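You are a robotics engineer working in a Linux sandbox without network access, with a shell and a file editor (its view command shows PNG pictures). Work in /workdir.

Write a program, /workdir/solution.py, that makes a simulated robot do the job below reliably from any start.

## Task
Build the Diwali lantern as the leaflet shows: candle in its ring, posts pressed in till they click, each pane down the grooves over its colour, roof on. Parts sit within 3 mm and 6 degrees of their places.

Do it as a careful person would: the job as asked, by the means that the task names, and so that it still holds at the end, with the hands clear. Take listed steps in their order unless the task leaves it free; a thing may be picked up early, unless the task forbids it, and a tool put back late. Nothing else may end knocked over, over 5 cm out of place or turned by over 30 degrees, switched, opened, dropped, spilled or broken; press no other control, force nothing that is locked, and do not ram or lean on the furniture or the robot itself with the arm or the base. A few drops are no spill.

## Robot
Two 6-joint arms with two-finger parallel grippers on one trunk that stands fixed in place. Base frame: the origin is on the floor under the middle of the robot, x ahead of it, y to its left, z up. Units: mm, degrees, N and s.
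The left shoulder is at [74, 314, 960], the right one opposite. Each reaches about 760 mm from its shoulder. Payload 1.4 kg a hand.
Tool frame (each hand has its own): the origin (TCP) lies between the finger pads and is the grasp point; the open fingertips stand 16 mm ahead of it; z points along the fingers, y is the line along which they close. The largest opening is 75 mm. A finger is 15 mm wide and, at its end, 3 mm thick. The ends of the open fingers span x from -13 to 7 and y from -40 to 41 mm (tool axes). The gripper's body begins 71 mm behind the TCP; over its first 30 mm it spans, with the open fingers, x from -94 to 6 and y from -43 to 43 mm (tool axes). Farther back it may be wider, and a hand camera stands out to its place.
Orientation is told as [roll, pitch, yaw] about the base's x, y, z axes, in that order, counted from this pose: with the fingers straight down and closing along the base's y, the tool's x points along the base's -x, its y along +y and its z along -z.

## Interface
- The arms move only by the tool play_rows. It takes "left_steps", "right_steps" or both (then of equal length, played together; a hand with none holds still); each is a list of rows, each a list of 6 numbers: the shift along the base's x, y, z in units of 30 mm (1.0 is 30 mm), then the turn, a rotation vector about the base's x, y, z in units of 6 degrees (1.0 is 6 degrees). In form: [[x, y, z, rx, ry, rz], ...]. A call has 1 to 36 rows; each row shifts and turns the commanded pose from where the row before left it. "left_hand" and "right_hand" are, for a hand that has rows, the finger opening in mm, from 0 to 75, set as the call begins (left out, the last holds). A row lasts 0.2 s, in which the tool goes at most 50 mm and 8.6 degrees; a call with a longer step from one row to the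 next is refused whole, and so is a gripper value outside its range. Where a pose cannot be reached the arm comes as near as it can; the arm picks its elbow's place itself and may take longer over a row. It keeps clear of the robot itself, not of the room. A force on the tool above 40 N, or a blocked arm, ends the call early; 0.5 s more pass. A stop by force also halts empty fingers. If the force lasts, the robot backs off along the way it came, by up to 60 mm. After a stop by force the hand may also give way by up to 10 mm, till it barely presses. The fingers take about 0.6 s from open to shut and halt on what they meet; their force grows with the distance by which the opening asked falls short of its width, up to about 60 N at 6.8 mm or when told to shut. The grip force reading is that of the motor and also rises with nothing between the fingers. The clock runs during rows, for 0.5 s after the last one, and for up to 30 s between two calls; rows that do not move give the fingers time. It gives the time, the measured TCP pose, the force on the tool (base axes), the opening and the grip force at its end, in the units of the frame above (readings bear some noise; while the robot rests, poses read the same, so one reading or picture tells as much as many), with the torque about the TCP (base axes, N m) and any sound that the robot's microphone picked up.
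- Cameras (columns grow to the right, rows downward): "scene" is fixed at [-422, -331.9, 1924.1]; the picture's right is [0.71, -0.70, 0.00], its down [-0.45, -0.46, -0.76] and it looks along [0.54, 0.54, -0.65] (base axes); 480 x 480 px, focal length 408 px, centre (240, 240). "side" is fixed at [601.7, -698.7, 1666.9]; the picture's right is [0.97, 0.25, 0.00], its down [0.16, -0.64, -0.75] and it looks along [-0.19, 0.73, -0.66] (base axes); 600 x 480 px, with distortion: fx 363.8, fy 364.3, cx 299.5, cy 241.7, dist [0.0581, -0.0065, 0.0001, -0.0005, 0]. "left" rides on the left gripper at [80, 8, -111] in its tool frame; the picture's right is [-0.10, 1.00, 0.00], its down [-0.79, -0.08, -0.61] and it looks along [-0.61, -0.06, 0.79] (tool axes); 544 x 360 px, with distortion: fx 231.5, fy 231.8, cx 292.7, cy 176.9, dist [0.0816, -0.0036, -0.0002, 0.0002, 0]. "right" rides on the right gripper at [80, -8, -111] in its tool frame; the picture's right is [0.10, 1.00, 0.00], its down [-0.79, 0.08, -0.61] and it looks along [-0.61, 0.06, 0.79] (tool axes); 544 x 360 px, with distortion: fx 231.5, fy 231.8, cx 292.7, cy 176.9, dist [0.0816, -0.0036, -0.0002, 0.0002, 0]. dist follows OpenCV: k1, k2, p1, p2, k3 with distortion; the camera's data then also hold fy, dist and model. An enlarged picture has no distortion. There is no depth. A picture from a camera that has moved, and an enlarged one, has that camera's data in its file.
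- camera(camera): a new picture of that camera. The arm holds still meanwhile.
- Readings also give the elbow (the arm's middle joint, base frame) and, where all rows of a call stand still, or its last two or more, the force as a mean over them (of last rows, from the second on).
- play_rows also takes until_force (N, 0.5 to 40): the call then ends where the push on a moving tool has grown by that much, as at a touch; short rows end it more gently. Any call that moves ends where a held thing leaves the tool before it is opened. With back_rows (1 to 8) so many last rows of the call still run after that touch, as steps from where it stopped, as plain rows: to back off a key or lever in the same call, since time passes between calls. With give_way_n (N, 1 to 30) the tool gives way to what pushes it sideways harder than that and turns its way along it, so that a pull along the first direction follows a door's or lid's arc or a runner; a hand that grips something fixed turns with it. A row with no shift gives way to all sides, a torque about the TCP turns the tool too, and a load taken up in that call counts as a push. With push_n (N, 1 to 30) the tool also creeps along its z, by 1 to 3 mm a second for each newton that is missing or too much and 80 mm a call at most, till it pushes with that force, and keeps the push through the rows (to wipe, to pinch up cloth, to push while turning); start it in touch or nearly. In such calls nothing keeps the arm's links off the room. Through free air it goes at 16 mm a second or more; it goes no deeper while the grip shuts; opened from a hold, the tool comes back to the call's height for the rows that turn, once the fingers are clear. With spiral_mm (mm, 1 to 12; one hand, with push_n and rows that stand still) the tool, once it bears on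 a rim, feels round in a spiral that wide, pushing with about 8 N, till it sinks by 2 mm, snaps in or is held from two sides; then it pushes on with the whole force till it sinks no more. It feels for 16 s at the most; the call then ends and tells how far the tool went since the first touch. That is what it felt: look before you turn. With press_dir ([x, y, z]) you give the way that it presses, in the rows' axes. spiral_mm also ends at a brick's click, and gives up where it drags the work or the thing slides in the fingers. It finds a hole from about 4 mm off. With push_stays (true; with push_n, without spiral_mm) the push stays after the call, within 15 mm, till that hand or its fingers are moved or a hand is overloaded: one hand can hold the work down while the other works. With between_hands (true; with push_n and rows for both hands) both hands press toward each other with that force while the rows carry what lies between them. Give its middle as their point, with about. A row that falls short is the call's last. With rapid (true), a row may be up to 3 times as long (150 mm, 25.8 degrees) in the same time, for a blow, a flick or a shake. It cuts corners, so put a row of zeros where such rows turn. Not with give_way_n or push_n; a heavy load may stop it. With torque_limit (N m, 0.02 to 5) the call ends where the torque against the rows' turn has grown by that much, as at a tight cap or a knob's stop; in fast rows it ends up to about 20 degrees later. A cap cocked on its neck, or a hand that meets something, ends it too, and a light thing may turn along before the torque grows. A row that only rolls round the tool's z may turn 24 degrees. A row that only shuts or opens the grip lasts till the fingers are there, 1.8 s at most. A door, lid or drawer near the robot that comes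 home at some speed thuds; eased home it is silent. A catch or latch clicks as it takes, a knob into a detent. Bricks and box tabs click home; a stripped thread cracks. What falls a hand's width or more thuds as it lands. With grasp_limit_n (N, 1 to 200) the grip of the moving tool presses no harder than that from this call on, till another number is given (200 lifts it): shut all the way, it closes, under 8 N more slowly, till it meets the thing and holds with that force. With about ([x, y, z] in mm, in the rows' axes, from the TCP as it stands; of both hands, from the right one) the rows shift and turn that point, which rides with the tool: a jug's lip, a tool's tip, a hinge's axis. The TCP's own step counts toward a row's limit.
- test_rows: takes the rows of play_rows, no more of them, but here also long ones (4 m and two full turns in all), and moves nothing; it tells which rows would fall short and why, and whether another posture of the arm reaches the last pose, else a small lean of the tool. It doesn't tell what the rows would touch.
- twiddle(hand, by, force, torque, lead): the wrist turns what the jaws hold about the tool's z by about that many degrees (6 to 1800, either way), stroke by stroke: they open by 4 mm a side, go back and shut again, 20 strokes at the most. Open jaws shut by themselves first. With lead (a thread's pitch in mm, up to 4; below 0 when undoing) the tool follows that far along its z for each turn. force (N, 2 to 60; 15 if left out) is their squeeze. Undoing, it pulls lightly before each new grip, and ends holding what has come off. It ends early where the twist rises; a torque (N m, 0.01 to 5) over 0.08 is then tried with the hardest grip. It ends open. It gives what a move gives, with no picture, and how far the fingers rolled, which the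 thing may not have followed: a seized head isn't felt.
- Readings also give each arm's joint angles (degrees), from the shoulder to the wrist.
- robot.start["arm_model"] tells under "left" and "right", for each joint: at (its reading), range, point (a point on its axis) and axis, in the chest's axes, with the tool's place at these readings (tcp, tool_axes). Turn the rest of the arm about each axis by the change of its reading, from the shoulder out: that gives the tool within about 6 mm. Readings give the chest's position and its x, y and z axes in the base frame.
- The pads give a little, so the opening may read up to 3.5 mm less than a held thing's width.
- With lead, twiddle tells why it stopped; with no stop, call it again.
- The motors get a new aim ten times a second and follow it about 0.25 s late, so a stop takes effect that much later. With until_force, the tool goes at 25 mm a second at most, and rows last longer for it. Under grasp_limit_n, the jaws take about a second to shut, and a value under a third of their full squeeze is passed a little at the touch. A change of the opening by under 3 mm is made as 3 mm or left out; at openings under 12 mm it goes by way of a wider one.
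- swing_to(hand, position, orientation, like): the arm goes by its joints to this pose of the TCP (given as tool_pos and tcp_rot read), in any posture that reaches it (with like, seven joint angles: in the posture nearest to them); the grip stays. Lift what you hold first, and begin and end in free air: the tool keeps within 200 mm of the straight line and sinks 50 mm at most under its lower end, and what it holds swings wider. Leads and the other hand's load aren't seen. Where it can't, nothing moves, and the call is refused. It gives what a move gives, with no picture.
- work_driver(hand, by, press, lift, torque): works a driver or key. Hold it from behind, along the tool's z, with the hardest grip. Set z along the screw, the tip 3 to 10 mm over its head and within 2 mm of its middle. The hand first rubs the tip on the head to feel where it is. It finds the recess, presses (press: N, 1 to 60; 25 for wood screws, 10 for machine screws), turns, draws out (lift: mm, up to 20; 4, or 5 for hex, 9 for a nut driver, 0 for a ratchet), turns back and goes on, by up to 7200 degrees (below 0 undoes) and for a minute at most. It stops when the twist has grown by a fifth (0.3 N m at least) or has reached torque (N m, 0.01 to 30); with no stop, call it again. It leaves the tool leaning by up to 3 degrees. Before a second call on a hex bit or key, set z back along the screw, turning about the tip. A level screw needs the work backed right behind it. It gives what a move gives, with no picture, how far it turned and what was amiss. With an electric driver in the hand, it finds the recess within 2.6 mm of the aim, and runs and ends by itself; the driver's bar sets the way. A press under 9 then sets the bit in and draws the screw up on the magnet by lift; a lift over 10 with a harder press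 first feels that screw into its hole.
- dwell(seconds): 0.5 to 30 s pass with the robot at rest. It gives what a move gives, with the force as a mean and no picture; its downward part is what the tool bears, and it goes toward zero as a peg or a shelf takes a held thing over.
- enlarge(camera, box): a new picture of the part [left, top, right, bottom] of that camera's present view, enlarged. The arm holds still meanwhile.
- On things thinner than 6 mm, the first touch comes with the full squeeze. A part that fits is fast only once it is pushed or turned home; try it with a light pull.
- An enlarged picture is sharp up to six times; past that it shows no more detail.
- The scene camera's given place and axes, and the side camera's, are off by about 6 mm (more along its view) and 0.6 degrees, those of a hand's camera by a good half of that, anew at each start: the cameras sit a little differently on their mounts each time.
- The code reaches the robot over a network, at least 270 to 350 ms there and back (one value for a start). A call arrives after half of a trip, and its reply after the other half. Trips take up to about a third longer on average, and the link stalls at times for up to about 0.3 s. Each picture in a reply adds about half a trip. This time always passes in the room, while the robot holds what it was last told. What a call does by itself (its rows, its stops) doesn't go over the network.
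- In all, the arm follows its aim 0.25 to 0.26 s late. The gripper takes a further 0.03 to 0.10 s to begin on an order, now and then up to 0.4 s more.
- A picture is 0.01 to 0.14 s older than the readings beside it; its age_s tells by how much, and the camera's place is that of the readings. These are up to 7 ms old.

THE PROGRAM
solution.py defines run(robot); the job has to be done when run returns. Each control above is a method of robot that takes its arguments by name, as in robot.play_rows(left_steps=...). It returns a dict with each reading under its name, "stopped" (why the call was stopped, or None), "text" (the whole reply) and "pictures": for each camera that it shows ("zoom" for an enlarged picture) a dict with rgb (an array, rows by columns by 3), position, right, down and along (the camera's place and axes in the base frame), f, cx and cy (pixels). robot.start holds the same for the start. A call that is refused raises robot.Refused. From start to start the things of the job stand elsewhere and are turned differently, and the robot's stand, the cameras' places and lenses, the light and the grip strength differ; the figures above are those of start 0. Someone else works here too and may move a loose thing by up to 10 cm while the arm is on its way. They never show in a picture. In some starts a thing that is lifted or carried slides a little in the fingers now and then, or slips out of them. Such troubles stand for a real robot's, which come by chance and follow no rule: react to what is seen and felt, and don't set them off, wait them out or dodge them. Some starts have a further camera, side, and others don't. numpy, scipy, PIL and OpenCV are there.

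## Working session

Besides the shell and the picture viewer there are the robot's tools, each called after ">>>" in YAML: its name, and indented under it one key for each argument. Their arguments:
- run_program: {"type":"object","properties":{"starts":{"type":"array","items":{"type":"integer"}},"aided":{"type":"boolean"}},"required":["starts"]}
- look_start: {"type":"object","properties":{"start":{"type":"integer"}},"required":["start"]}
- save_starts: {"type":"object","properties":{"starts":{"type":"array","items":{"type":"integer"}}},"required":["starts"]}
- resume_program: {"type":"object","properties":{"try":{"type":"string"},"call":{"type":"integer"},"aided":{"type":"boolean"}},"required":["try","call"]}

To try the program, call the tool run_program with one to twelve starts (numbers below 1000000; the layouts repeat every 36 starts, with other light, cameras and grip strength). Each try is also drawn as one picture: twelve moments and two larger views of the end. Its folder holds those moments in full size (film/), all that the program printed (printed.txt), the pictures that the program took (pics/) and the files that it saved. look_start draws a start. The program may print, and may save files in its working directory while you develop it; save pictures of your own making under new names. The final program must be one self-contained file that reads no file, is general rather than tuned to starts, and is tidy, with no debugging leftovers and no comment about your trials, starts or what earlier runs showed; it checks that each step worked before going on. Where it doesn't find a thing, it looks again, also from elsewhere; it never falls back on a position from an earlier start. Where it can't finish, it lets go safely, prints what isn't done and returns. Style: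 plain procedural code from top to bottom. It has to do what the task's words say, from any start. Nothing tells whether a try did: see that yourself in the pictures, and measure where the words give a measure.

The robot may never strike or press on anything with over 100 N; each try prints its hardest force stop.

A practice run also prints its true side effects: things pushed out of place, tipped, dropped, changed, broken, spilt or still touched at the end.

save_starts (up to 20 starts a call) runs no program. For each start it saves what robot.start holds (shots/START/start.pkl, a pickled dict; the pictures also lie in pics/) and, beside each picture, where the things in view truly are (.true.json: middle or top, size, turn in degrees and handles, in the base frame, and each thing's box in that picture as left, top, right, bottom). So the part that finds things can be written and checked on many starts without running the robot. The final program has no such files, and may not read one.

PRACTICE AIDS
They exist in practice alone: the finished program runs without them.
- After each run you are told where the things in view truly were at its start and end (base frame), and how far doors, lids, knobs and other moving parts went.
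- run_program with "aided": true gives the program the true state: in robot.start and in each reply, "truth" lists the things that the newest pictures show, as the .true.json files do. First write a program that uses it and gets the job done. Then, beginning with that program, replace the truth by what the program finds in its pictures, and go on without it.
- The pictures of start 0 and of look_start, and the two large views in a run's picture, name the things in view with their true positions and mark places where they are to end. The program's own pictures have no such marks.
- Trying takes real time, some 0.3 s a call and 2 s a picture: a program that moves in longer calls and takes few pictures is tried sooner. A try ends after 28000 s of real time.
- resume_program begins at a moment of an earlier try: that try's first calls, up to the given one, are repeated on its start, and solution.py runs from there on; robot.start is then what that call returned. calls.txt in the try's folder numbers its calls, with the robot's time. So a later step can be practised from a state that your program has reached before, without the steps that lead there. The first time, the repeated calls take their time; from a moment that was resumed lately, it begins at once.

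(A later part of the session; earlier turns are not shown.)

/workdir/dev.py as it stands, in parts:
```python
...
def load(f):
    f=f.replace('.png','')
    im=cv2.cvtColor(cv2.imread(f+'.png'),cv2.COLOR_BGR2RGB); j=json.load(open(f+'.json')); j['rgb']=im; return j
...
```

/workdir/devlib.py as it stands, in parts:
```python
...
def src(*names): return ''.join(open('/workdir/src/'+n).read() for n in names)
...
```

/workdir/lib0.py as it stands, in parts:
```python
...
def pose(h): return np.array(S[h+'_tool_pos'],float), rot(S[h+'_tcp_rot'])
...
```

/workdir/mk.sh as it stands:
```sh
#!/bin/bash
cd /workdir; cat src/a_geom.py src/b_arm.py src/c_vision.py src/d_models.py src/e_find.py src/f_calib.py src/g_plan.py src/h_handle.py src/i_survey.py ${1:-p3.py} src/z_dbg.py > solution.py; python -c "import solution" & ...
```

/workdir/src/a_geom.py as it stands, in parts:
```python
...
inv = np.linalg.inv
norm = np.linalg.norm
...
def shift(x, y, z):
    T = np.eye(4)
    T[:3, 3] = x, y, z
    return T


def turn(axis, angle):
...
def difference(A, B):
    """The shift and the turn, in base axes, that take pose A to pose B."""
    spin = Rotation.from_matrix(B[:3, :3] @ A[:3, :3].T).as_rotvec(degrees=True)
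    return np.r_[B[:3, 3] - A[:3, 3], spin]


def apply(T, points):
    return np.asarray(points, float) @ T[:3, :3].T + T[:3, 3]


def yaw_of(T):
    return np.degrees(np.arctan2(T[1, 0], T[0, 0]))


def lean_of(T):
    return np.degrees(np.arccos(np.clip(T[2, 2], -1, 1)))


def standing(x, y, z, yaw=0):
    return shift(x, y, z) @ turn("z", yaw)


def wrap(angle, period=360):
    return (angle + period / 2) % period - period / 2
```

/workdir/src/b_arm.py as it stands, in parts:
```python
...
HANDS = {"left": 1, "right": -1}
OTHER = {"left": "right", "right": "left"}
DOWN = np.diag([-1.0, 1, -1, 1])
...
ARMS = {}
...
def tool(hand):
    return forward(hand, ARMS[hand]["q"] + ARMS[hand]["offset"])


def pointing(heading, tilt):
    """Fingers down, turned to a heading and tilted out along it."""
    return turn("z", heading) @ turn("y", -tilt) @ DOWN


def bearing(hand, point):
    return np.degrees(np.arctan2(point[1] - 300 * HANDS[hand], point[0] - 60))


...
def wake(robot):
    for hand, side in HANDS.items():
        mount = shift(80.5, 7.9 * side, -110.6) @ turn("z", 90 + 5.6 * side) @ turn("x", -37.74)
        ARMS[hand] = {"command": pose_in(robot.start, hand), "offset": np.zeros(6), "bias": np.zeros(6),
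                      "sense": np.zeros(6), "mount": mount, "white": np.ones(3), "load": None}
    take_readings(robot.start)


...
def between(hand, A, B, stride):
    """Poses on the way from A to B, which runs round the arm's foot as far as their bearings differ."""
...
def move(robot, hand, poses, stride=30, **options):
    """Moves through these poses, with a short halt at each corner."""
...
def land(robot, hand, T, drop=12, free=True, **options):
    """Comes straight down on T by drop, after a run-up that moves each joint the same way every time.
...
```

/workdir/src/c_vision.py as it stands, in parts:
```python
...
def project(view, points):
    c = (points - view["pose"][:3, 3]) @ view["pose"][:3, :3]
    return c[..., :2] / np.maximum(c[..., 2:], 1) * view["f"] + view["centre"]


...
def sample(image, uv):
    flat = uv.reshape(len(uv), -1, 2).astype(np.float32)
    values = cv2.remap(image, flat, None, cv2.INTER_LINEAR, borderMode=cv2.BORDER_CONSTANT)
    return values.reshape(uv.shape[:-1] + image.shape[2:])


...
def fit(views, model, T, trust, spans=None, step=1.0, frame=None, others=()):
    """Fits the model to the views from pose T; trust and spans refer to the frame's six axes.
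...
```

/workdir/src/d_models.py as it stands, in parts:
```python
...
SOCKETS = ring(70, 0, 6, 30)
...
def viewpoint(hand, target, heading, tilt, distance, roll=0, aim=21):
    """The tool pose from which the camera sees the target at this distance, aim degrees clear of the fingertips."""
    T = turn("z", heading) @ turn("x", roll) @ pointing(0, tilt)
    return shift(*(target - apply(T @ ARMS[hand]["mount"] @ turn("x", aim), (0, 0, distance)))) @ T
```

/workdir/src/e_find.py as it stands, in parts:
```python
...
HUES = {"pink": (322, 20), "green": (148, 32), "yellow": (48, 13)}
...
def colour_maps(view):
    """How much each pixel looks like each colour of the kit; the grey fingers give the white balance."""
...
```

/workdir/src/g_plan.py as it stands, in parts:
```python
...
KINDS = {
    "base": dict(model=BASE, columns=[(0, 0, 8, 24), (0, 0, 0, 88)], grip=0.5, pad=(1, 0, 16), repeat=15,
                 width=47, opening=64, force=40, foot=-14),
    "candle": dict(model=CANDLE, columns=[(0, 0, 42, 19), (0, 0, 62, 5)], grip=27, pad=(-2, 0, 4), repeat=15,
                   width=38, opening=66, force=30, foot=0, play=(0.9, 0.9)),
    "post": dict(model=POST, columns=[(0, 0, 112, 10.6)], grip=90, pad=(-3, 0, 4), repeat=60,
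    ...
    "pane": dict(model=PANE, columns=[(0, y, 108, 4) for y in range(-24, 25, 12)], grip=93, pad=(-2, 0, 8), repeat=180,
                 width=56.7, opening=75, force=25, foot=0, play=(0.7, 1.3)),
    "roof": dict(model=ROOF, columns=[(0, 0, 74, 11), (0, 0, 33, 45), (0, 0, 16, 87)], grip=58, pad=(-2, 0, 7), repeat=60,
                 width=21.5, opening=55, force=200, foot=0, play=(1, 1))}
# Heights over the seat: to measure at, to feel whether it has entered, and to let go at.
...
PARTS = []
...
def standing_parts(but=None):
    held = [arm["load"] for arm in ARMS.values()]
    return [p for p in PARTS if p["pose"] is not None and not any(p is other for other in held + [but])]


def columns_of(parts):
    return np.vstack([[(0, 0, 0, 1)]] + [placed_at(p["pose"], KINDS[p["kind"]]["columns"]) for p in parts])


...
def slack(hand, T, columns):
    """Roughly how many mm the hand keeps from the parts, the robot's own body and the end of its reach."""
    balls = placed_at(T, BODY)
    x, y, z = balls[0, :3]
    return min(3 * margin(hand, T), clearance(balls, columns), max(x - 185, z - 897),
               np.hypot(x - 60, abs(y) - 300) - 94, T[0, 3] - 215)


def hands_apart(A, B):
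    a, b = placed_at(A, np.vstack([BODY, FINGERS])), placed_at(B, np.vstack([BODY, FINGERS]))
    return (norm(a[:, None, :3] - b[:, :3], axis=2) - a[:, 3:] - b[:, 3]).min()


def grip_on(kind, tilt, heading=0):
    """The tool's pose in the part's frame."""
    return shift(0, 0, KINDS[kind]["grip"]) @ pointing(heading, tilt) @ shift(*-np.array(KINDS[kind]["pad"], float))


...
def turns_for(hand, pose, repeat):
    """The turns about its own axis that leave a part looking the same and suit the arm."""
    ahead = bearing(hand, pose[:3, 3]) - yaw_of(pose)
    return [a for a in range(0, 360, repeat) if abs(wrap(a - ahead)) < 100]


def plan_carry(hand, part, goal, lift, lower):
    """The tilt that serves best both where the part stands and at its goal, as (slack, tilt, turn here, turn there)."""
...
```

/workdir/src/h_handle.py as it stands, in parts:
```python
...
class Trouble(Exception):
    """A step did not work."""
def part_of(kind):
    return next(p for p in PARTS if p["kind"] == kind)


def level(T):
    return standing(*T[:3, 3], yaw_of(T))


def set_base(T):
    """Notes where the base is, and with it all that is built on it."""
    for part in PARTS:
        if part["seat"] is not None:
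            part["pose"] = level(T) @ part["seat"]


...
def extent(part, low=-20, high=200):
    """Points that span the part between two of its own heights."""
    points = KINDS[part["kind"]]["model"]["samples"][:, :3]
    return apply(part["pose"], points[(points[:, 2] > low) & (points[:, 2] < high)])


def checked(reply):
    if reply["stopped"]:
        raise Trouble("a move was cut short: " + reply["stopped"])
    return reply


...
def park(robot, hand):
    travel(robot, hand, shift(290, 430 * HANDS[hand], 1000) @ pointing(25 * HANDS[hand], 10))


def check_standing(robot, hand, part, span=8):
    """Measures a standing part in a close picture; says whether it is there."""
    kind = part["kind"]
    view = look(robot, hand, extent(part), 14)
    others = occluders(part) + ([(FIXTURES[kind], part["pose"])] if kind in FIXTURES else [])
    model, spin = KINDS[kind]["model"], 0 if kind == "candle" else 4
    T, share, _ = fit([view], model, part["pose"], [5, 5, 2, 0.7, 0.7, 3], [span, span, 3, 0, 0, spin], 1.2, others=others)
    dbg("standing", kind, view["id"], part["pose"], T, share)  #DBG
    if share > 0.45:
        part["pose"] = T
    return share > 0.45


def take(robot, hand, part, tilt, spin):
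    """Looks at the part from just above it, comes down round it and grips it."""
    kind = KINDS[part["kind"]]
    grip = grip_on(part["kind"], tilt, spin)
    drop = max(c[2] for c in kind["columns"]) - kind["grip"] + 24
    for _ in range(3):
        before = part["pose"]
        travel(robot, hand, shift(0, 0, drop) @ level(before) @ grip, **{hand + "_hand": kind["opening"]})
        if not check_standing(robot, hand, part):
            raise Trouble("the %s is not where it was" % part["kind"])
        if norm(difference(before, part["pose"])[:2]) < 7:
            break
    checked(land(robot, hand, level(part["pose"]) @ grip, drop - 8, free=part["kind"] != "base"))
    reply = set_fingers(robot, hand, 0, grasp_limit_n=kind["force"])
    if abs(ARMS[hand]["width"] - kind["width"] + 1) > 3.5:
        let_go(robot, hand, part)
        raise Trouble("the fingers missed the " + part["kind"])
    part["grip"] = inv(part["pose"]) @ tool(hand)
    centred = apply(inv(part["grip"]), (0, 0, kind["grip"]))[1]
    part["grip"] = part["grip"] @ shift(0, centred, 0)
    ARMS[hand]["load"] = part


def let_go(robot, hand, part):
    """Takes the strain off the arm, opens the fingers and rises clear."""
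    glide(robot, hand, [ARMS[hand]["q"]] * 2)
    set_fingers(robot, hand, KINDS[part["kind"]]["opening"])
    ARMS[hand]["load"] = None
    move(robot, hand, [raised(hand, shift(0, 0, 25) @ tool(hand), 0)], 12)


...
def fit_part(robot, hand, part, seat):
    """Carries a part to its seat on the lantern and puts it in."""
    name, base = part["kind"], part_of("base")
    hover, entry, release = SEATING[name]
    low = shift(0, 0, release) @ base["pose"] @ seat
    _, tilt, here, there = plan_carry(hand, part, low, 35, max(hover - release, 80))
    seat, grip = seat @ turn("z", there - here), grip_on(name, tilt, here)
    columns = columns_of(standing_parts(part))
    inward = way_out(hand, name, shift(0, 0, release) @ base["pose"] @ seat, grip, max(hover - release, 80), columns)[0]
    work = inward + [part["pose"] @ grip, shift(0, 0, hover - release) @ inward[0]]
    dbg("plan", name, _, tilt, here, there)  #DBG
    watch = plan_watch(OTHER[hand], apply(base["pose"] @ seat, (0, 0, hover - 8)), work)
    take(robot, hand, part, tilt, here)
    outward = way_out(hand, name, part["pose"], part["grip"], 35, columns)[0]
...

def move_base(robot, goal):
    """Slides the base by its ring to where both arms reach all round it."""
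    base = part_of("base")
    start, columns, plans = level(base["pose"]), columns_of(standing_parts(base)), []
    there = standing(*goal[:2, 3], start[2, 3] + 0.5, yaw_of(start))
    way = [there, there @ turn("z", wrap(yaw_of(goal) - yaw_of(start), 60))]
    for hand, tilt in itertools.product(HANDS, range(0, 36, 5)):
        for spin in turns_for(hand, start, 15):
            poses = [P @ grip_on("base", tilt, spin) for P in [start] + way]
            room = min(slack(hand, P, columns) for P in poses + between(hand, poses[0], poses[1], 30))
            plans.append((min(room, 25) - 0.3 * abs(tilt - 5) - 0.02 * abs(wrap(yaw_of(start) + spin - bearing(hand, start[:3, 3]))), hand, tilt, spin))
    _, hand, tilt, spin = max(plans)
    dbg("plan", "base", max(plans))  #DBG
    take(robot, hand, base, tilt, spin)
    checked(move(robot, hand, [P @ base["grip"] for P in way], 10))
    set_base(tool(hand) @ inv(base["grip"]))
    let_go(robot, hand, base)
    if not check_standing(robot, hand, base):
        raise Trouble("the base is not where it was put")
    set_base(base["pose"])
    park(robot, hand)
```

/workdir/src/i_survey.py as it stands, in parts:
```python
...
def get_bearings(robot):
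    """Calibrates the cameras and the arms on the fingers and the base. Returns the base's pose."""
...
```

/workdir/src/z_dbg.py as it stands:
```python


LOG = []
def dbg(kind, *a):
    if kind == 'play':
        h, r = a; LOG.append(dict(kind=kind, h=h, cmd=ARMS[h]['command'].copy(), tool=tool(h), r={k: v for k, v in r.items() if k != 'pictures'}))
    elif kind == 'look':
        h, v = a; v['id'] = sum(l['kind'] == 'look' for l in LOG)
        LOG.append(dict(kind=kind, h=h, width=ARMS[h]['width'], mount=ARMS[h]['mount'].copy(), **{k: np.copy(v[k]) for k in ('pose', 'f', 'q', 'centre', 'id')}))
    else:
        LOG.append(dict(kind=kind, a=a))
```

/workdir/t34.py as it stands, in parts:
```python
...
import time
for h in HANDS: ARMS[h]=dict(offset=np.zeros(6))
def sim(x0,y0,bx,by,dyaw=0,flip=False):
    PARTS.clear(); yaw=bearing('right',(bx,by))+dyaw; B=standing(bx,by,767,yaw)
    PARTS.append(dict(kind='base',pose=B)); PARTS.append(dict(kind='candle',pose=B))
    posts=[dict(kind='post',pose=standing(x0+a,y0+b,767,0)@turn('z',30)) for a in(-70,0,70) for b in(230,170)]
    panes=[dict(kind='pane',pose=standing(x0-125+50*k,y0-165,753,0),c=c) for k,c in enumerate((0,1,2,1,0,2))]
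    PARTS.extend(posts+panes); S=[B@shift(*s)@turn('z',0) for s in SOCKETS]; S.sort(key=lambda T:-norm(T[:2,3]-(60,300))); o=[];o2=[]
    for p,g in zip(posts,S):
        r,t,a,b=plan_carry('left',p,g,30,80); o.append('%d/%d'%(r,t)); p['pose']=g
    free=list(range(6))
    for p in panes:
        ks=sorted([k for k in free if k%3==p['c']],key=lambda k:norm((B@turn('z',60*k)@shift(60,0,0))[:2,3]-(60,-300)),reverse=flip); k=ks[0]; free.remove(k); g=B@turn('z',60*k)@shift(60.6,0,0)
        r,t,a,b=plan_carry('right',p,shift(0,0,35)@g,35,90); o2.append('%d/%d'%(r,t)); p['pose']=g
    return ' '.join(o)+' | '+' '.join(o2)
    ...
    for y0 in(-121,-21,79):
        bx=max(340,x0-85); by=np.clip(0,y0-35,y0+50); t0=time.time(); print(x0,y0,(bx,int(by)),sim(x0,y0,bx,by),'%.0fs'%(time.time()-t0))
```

View /workdir/v/a.png

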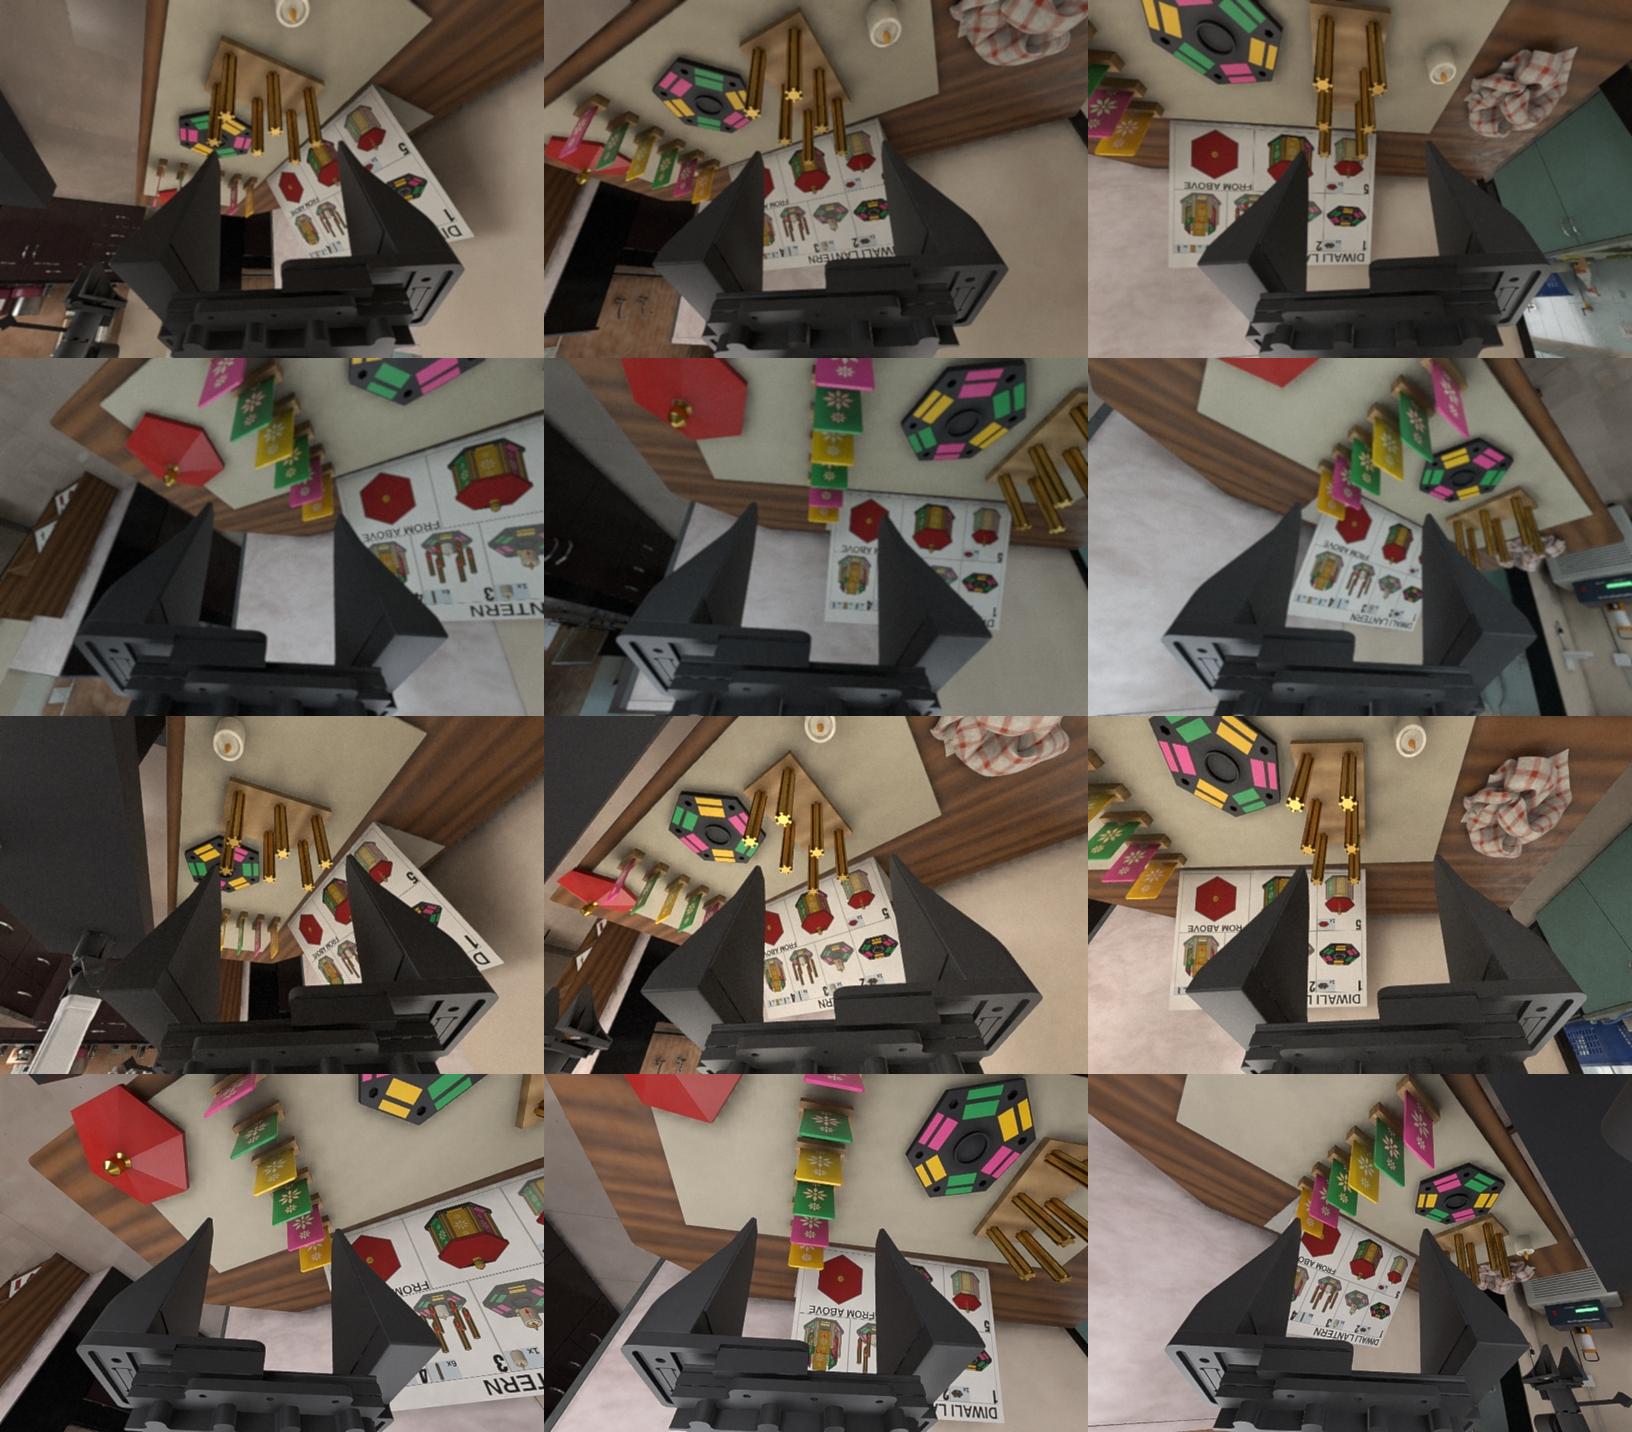

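```bash
cd /workdir && python - <<'E'
s=open('src/h_handle.py').read()
s=s.replace('''    model, spin = KINDS[kind]["model"], 0 if kind == "candle" else 4
    T, share, _ = fit([view], model, part["pose"], [5, 5, 2, 0.7, 0.7, 3], [span, span, 3, 0, 0, spin], 1.2, others=others)
''','''    model, lean, spin = KINDS[kind]["model"], KINDS[kind].get("lean", 0), 0 if kind == "candle" else 4
    trust = [5, 5, 2, 0.7 + lean, 0.7 + lean, 3]
    T, share, _ = fit([view], model, part["pose"], trust, [span, span, 3, 0, 0, spin], 1.2, others=others)
    if lean:
        top = T @ shift(0, 0, KINDS[kind]["grip"])
        T, share, _ = fit([view], model, T, trust, [3, 2, 2, lean * (kind == "roof"), lean, 0], 1.0, top, others)
''')
s=s.replace('''def set_base(T):''','''def upright(part):
    """The part's pose, set straight about the point where it is gripped."""
    to_grip = shift(0, 0, KINDS[part["kind"]]["grip"])
    return level(part["pose"] @ to_grip) @ inv(to_grip)


def set_base(T):''')
s=s.replace('''        before = part["pose"]
        travel(robot, hand, shift(0, 0, drop) @ level(before) @ grip, **{hand + "_hand": kind["opening"]})''','''        before = upright(part)
        travel(robot, hand, shift(0, 0, drop) @ before @ grip, **{hand + "_hand": kind["opening"]})''')
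s=s.replace('''norm(difference(before, part["pose"])[:2]) < 7''','''norm(difference(before, upright(part))[:2]) < 7''')
s=s.replace('''land(robot, hand, level(part["pose"]) @ grip,''','''land(robot, hand, upright(part) @ grip,''')
s=s.replace('''plan_carry(hand, part, low, 35, max(hover - release, 80))''','''plan_carry(hand, part, low, 35, max(hover - release + 20, 80))''')
old=s[s.index('def move_base'):]
new='''def move_base(robot, goal):
    """Carries the base by its ring, just off the board, to this pose."""
    base = part_of("base")
    start, columns, plans = level(base["pose"]), columns_of(standing_parts(base)), []
    there = standing(*goal[:2, 3], start[2, 3], yaw_of(start) + wrap(yaw_of(goal) - yaw_of(start), 60))
    way = [shift(0, 0, 16) @ start, shift(0, 0, 16) @ there]
    for hand, tilt in itertools.product(HANDS, range(0, 36, 5)):
        for spin in turns_for(hand, start, 15):
            poses = [P @ grip_on("base", tilt, spin) for P in (start, there)]
            room = min(slack(hand, P, columns) for P in poses[:1] + between(hand, *poses, 30))
            plans.append((min(room, 25) - 0.3 * abs(tilt - 5) - 0.02 * abs(wrap(yaw_of(start) + spin - bearing(hand, start[:3, 3]))), hand, tilt, spin))
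    _, hand, tilt, spin = max(plans)
    dbg("plan", "base", max(plans), start, there)  #DBG
    take(robot, hand, base, tilt, spin)
    checked(move(robot, hand, [P @ base["grip"] for P in way], 10))
    checked(land(robot, hand, shift(0, 0, 3) @ there @ base["grip"], 8, free=False))
    set_base(tool(hand) @ inv(base["grip"]))
    dbg("carried", base["pose"])  #DBG
    let_go(robot, hand, base)
    if not check_standing(robot, hand, base):
        raise Trouble("the base is not where it was put")
    set_base(base["pose"])
    park(robot, hand)
'''
s=s.replace(old,new)
open('src/h_handle.py','w').write(s)
s=open('src/g_plan.py').read()
s=s.replace('''width=56.7, opening=75, force=25, foot=0, play=(0.7, 1.3))''','''width=56.7, opening=75, force=25, foot=0, play=(0.7, 1.3), lean=3)''')
s=s.replace('''width=21.5, opening=55, force=200, foot=0, play=(1, 1))''','''width=21.5, opening=55, force=200, foot=0, play=(1, 1), lean=5)''')
open('src/g_plan.py','w').write(s)
s=open('src/i_survey.py').read()
s+='''

def look_around(robot, hand, spots, count, tried=()):
    """Takes wide pictures from the poses that together show these spots best, away from earlier views."""
    columns, eyes, poses, shown = columns_of(standing_parts()), [], [], []
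    z = max(spots[0, 2] + 250, columns[:, 2].max() + 70)
    for x, y, heading, tilt in itertools.product(range(240, 600, 60), range(0, 560, 70), range(-90, 91, 30), (0, 12, 24)):
        T = shift(x, y * HANDS[hand], z) @ pointing(heading, tilt)
        if slack(hand, T, columns) > 10 and hands_apart(T, tool(OTHER[hand])) > 90:
            camera = T @ ARMS[hand]["mount"]
            c = apply(inv(camera), [spots, spots + (0, 0, 125)])
            shown.append(((abs(c[..., 0]) < 0.9 * c[..., 2]) & (abs(c[..., 1] + 0.43 * c[..., 2]) < 0.31 * c[..., 2])).all(0) / norm(c[0], axis=1))
            eyes.append(camera[:3, 3])
            poses.append(T)
    need, fresh, chosen = np.ones(len(spots)), np.ones(len(poses)), []
    for view in tried:
        fresh[norm(eyes - view["pose"][:3, 3], axis=1) < 50] *= 0.3
    for _ in range(count):
        k = (fresh * (shown @ need)).argmax()
        need[shown[k] > 0] *= 0.35
        fresh[norm(eyes - eyes[k], axis=1) < 70] *= 0.3
        chosen.append(poses[k])
    views = []
    for T in sorted(chosen, key=lambda T: yaw_of(T @ DOWN) * HANDS[hand]):
        travel(robot, hand, T, **{hand + "_hand": 75})
        views.append(look(robot, hand))
    return views


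def table_spots(xs, ys, z):
    return np.array([(x, y, z) for x in xs for y in ys], float)
'''
open('src/i_survey.py','w').write(s)
s=open('src/z_dbg.py').read()
s=s.replace("if k != 'pictures'","if k not in ('pictures','truth')")
open('src/z_dbg.py','w').write(s)
E
cat > p4.py <<'E'


def things(r,n): return sorted([t for t in r['truth'] if n in t['name']],key=lambda t:t['centre'])
def run(robot):
  import pickle
  try:
    wake(robot); st=robot.start; dbg('truth',st['truth'])
    B=get_bearings(robot)
    b=things(st,'base')[0]; B=B@turn('z',60*round((b['yaw']-yaw_of(B))/60)); G=B@inv(standing(*b['centre'][:2],767,b['yaw'])); dbg('gauge',G)
    for h,s in HANDS.items():
        dbg('tag','survey'); look_around(robot,h,table_spots(range(240,661,30),np.arange(30,511,30)*s,B[2,3]-14),6); dbg('tag','x')
        park(robot,h)
    def add(kind,T,colour=None): PARTS.append(dict(kind=kind,pose=G@T,seat=None,colour=colour)); return PARTS[-1]
    base=add('base',inv(G)@B); base['seat']=np.eye(4)
    c=things(st,'candle')[0]; candle=add('candle',standing(*c['centre'][:2],753))
    c=things(st,'roof')[0]; roof=add('roof',standing(*c['centre'][:2],753,c['yaw']))
    posts=[add('post',standing(*c['centre'][:2],767,30)) for c in sorted(things(st,'post'),key=lambda c:(c['centre'][0],-c['centre'][1]))]
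    panes=[add('pane',standing(*c['centre'][:2],753,0),c['name'].split()[0]) for c in things(st,'pane')]
    def again(f,hand,part,*a):
        for k in range(3):
            try: return f(*a)
            except Trouble as e:
                print('RETRY',part['kind'],e); dbg('retry',part['kind'],str(e))
                if ARMS[hand]['load'] is not None or 'not where' not in str(e): raise
                dbg('tag','again'); look_around(robot,hand,part['pose'][:3,3]*(1,1,0)+table_spots(range(-100,101,25),range(-100,101,25),B[2,3]-14),3); dbg('tag','x')
                r=robot.camera(camera='scene'); C=[c for c in things(r,part['kind'])]; c=min(C,key=lambda c:norm(apply(G,c['centre'])[:2]-part['pose'][:2,3])); print(c,part['pose'][:3,3])
                part['pose']=standing(*apply(G,c['centre'])[:2],part['pose'][2,3],c['yaw']+yaw_of(G) if part['kind'] in('roof','base') else yaw_of(part['pose']))
        raise Trouble('thrice')
    x=max(340,panes[0]['pose'][0,3]+40); y=np.clip(0,panes[0]['pose'][1,3]+130,posts[1]['pose'][1,3]-128)
    again(move_base,'right',base,robot,standing(x,y,B[2,3],bearing('right',(x,y))))
    print('base off',(base['pose'][:2,3]-(x,y)).round(),round(wrap(yaw_of(base['pose'])-bearing('right',(x,y)),60)))
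    travel(robot,'right',viewpoint('right',base['pose'][:3,3],bearing('right',base['pose'][:3,3]),15,330))
    v=look(robot,'right',extent(base)); m=colour_maps(v)
    marks=[max(HUES,key=lambda c:sample(m[c],project(v,apply(base['pose']@turn('z',60*k),[(49,y,0) for y in(-8,0,8)]))).sum()) for k in range(6)]
    park(robot,'right')
    again(fit_part,'left',candle,robot,'left',candle,np.eye(4))
    for p,s in zip(posts,sorted(SOCKETS,key=lambda s:-norm(apply(base['pose'],s)[:2]-(60,300)))):
        again(fit_part,'left',p,robot,'left',p,standing(*s,0))
    free=list(range(6)); park(robot,'left')
    for p in panes:
        k=min([k for k in free if marks[k]==p['colour']],key=lambda k:norm((base['pose']@turn('z',60*k)@shift(60,0,0))[:2,3]-(60,-300))); free.remove(k)
        again(fit_part,'right',p,robot,'right',p,turn('z',60*k)@shift(60.62,0,0))
    again(fit_part,'right',roof,robot,'right',roof,shift(0,0,103))
    for h in HANDS: park(robot,h)
    print('DONE')
  except (Trouble,robot.Refused) as e:
    print('TROUBLE',e); dbg('tag','end')
    for h in HANDS: look(robot,h)
  finally:
    pickle.dump(LOG,open('log.pkl','wb'))
E
./mk.sh p4.py; sed -i "s/35,90); o2/35,108); o2/; s/y0+50); t0/y0+42); t0/" t34.py; python t34.py
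cat > t49.py <<'E'
exec(open('devlib.py').read()); exec(src('a_geom.py','b_arm.py','c_vision.py','d_models.py','e_find.py','f_calib.py','g_plan.py','h_handle.py','i_survey.py','z_dbg.py'))
import time
class R: start=pickle.load(open('shots/0/start.pkl','rb'))
wake(R)
cur={}
def travel(r,h,T,**k): cur[h]=T; print(h,T[:3,3].round(),round(yaw_of(T@DOWN)),round(lean_of(T@DOWN)))
def look(r,h): return cur[h]@ARMS[h]['mount']
for h,s in HANDS.items():
    S=table_spots(range(240,661,30),np.arange(30,511,30)*s,753); t0=time.time(); C=look_around(R,h,S,6); print(time.time()-t0); n=0
    for cam in C:
        c=apply(inv(cam),[S,S+(0,0,125)]); n=n+((abs(c[...,0])<1.05*c[...,2])&(abs(c[...,1]+.43*c[...,2])<.31*c[...,2])).all(0)
    print(n.reshape(15,-1))
E
python t49.py
```

```text
1239 solution.py
left [ 360.  350. 1003.] -30 24
left [ 420.  210. 1003.] -30 24
left [ 240.  420. 1003.] -30 24
left [ 540.  210. 1003.] 0 24
left [ 240.  210. 1003.] 0 24
left [ 420.  140. 1003.] 30 24
0.21651506423950195
[[0 0 0 0 0 1 1 1 1 1 1 1 0 0 0 0 0]
 [1 1 2 2 2 1 1 1 1 1 1 1 1 0 0 0 0]
 [2 2 2 2 2 2 2 1 2 2 2 2 2 2 2 0 0]
 [2 1 2 2 2 2 2 2 1 2 2 2 2 2 2 2 0]
 [2 2 1 2 2 2 2 2 2 1 2 3 3 2 2 2 1]
 [1 1 1 0 1 2 2 2 2 3 3 3 3 3 3 3 2]
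 [1 1 1 1 1 1 1 2 2 2 2 2 2 3 3 3 3]
 [1 1 1 1 2 2 1 2 2 2 2 2 2 2 2 2 1]
 [0 1 2 2 2 2 2 2 2 2 2 2 2 1 1 1 1]
 [1 1 2 2 2 2 2 2 2 2 2 1 1 1 1 1 0]
 [1 1 1 2 2 2 2 2 1 1 1 1 1 1 1 1 1]
 [2 2 2 2 3 3 1 1 1 1 1 1 1 1 1 1 1]
 [2 2 2 1 1 1 2 2 2 2 2 2 2 2 2 1 1]
 [2 1 1 1 1 1 1 2 2 2 2 2 2 1 2 2 1]
 [1 1 1 1 1 1 1 1 2 2 2 2 2 1 1 2 1]]
right [ 360. -350. 1003.] 30 24
right [ 420. -210. 1003.] 30 24
right [ 240. -420. 1003.] 30 24
right [ 540. -210. 1003.] 0 24
right [ 240. -210. 1003.] 0 24
right [ 420. -140. 1003.] -30 24
0.21305465698242188
[[0 0 0 0 0 1 1 1 1 1 1 1 0 0 0 0 0]
 [1 1 2 2 2 1 1 1 1 1 1 1 1 0 0 0 0]
 [2 2 2 2 2 2 2 1 2 2 2 2 2 2 2 0 0]
 [2 1 2 2 2 2 2 2 1 2 2 2 2 2 2 2 0]
 [2 2 1 2 2 2 2 2 2 1 2 3 3 2 2 2 1]
 [1 1 1 0 1 2 2 2 2 3 3 3 3 3 3 3 2]
 [1 1 1 1 1 1 1 2 2 2 2 2 2 3 3 3 3]
 [1 1 1 1 2 2 1 2 2 2 2 2 2 2 2 2 1]
 [0 1 2 2 2 2 2 2 2 2 2 2 2 1 1 1 1]
 [1 1 2 2 2 2 2 2 2 2 2 1 1 1 1 1 0]
 [1 1 1 2 2 2 2 2 1 1 1 1 1 1 1 1 1]
 [2 2 2 2 3 3 1 1 1 1 1 1 1 1 1 1 1]
 [2 2 2 1 1 1 2 2 2 2 2 2 2 2 2 1 1]
 [2 1 1 1 1 1 1 2 2 2 2 2 2 1 2 2 1]
 [1 1 1 1 1 1 1 1 2 2 2 2 2 1 1 2 1]]Traceback (most recent call last):
  File "/workdir/t34.py", line 21, in <module>
    bx=max(340,x0-85); by=np.clip(0,y0-35,y0+42); t0=time.time(); print(x0,y0,(bx,int(by)),sim(x0,y0,bx,by),'%.0fs'%(time.time()-t0))
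                                                                                           ~~~^^^^^^^^^^^^^
  File "/workdir/t34.py", line 12, in sim
    r,t,a,b=plan_carry('left',p,g,30,80); o.append('%d/%d'%(r,t)); p['pose']=g
            ~~~~~~~~~~^^^^^^^^^^^^^^^^^^
  File "<string>", line 805, in plan_carry
  File "<string>", line 742, in standing_parts
KeyError: 'load'
```

```bash
cd /workdir && python - <<'E'
s=open('src/i_survey.py').read()
s=s.replace("(abs(c[..., 1] + 0.43 * c[..., 2]) < 0.31 * c[..., 2])","(abs(c[..., 1] + 0.35 * c[..., 2]) < 0.38 * c[..., 2])")
s=s.replace("spots[0, 2] + 250","spots[0, 2] + 270")
open('src/i_survey.py','w').write(s)
E
sed -i 's/+.43\*c\[...,2\])<.31/+.35*c[...,2])<.38/' t49.py; sed -i 's/dict(offset=np.zeros(6))/dict(offset=np.zeros(6),load=None)/' t34.py; python t49.py | head -23; python t34.py
```

```text
left [ 420.  280. 1023.] -60 24
left [ 300.  350. 1023.] -30 24
left [ 240.  420. 1023.] -30 24
left [ 240.  210. 1023.] 30 24
left [ 360.  210. 1023.] 30 24
left [ 240.  280. 1023.] 30 12
0.17640948295593262
[[3 3 3 3 3 2 1 1 2 2 3 2 2 2 2 2 2]
 [3 3 3 3 3 3 3 2 3 3 3 3 2 2 2 2 2]
 [3 3 3 4 4 5 4 4 4 3 3 3 3 3 2 3 2]
 [2 3 4 5 5 5 4 4 4 4 3 3 4 4 4 3 3]
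 [2 4 5 5 5 5 4 4 4 4 5 4 4 4 4 4 3]
 [3 4 4 4 5 5 5 4 5 5 5 5 5 4 3 3 3]
 [3 4 4 4 4 6 6 5 5 5 5 4 4 4 3 3 3]
 [2 4 4 5 5 5 6 6 5 4 4 4 4 4 4 4 3]
 [2 4 5 5 5 5 5 5 4 4 4 4 4 4 3 3 3]
 [4 4 4 4 4 4 4 4 5 4 4 3 3 3 3 3 3]
 [4 4 3 3 3 4 4 4 4 2 3 3 3 3 3 3 3]
 [3 3 3 3 3 3 3 3 3 2 2 3 3 3 3 3 3]
 [3 3 3 2 2 2 2 3 3 3 2 2 3 3 2 2 2]
 [2 2 2 2 2 2 2 2 3 3 2 1 1 2 2 2 2]
 [1 2 2 2 2 2 2 2 2 1 2 1 1 1 2 2 2]]
right [ 420. -280. 1023.] 60 24
371 -121 (340, -79) 14/30 14/20 14/20 14/20 14/20 14/20 | -1/5 7/10 14/20 14/20 14/20 14/20 0s
371 -21 (340, 0) 14/20 14/20 14/20 14/20 14/20 14/20 | 4/10 6/20 14/25 14/25 14/20 14/25 0s
371 79 (340, 44) 6/15 14/15 14/20 14/20 14/20 14/20 | 14/20 10/30 12/30 14/30 13/25 14/30 0s
421 -121 (340, -79) 14/30 14/20 14/20 14/20 14/20 14/20 | 14/10 14/20 14/20 14/20 14/20 14/20 1s
421 -21 (340, 0) 14/20 14/20 14/20 14/20 14/20 14/20 | 14/15 14/25 14/25 14/25 14/20 14/25 0s
421 79 (340, 44) 14/20 14/20 14/20 14/20 14/20 14/20 | 14/20 12/30 12/30 14/30 13/25 14/30 0s
471 -121 (386, -79) 14/35 14/30 14/25 14/20 14/20 14/25 | 14/20 14/25 14/25 14/25 14/20 14/25 1s
471 -21 (386, 0) 14/20 14/20 14/20 14/20 14/20 14/20 | 14/20 13/30 13/30 14/30 14/25 14/30 0s
471 79 (386, 44) 14/20 14/20 14/20 14/20 14/20 14/20 | 14/20 14/40 14/40 14/40 14/35 14/40 1s
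521 -121 (436, -79) 14/40 14/35 14/30 13/20 14/30 14/35 | 14/20 14/30 14/30 14/30 14/25 14/30 1s
521 -21 (436, 0) 14/30 14/25 14/20 14/20 14/25 14/25 | 14/20 14/40 14/40 14/40 14/35 14/40 1s
521 79 (436, 44) 14/25 14/20 13/20 14/20 14/20 14/20 | 14/20 14/50 14/50 13/50 14/40 13/50 1s
```

```bash
cd /workdir && ./mk.sh p4.py
```

```text
1239 solution.py
```

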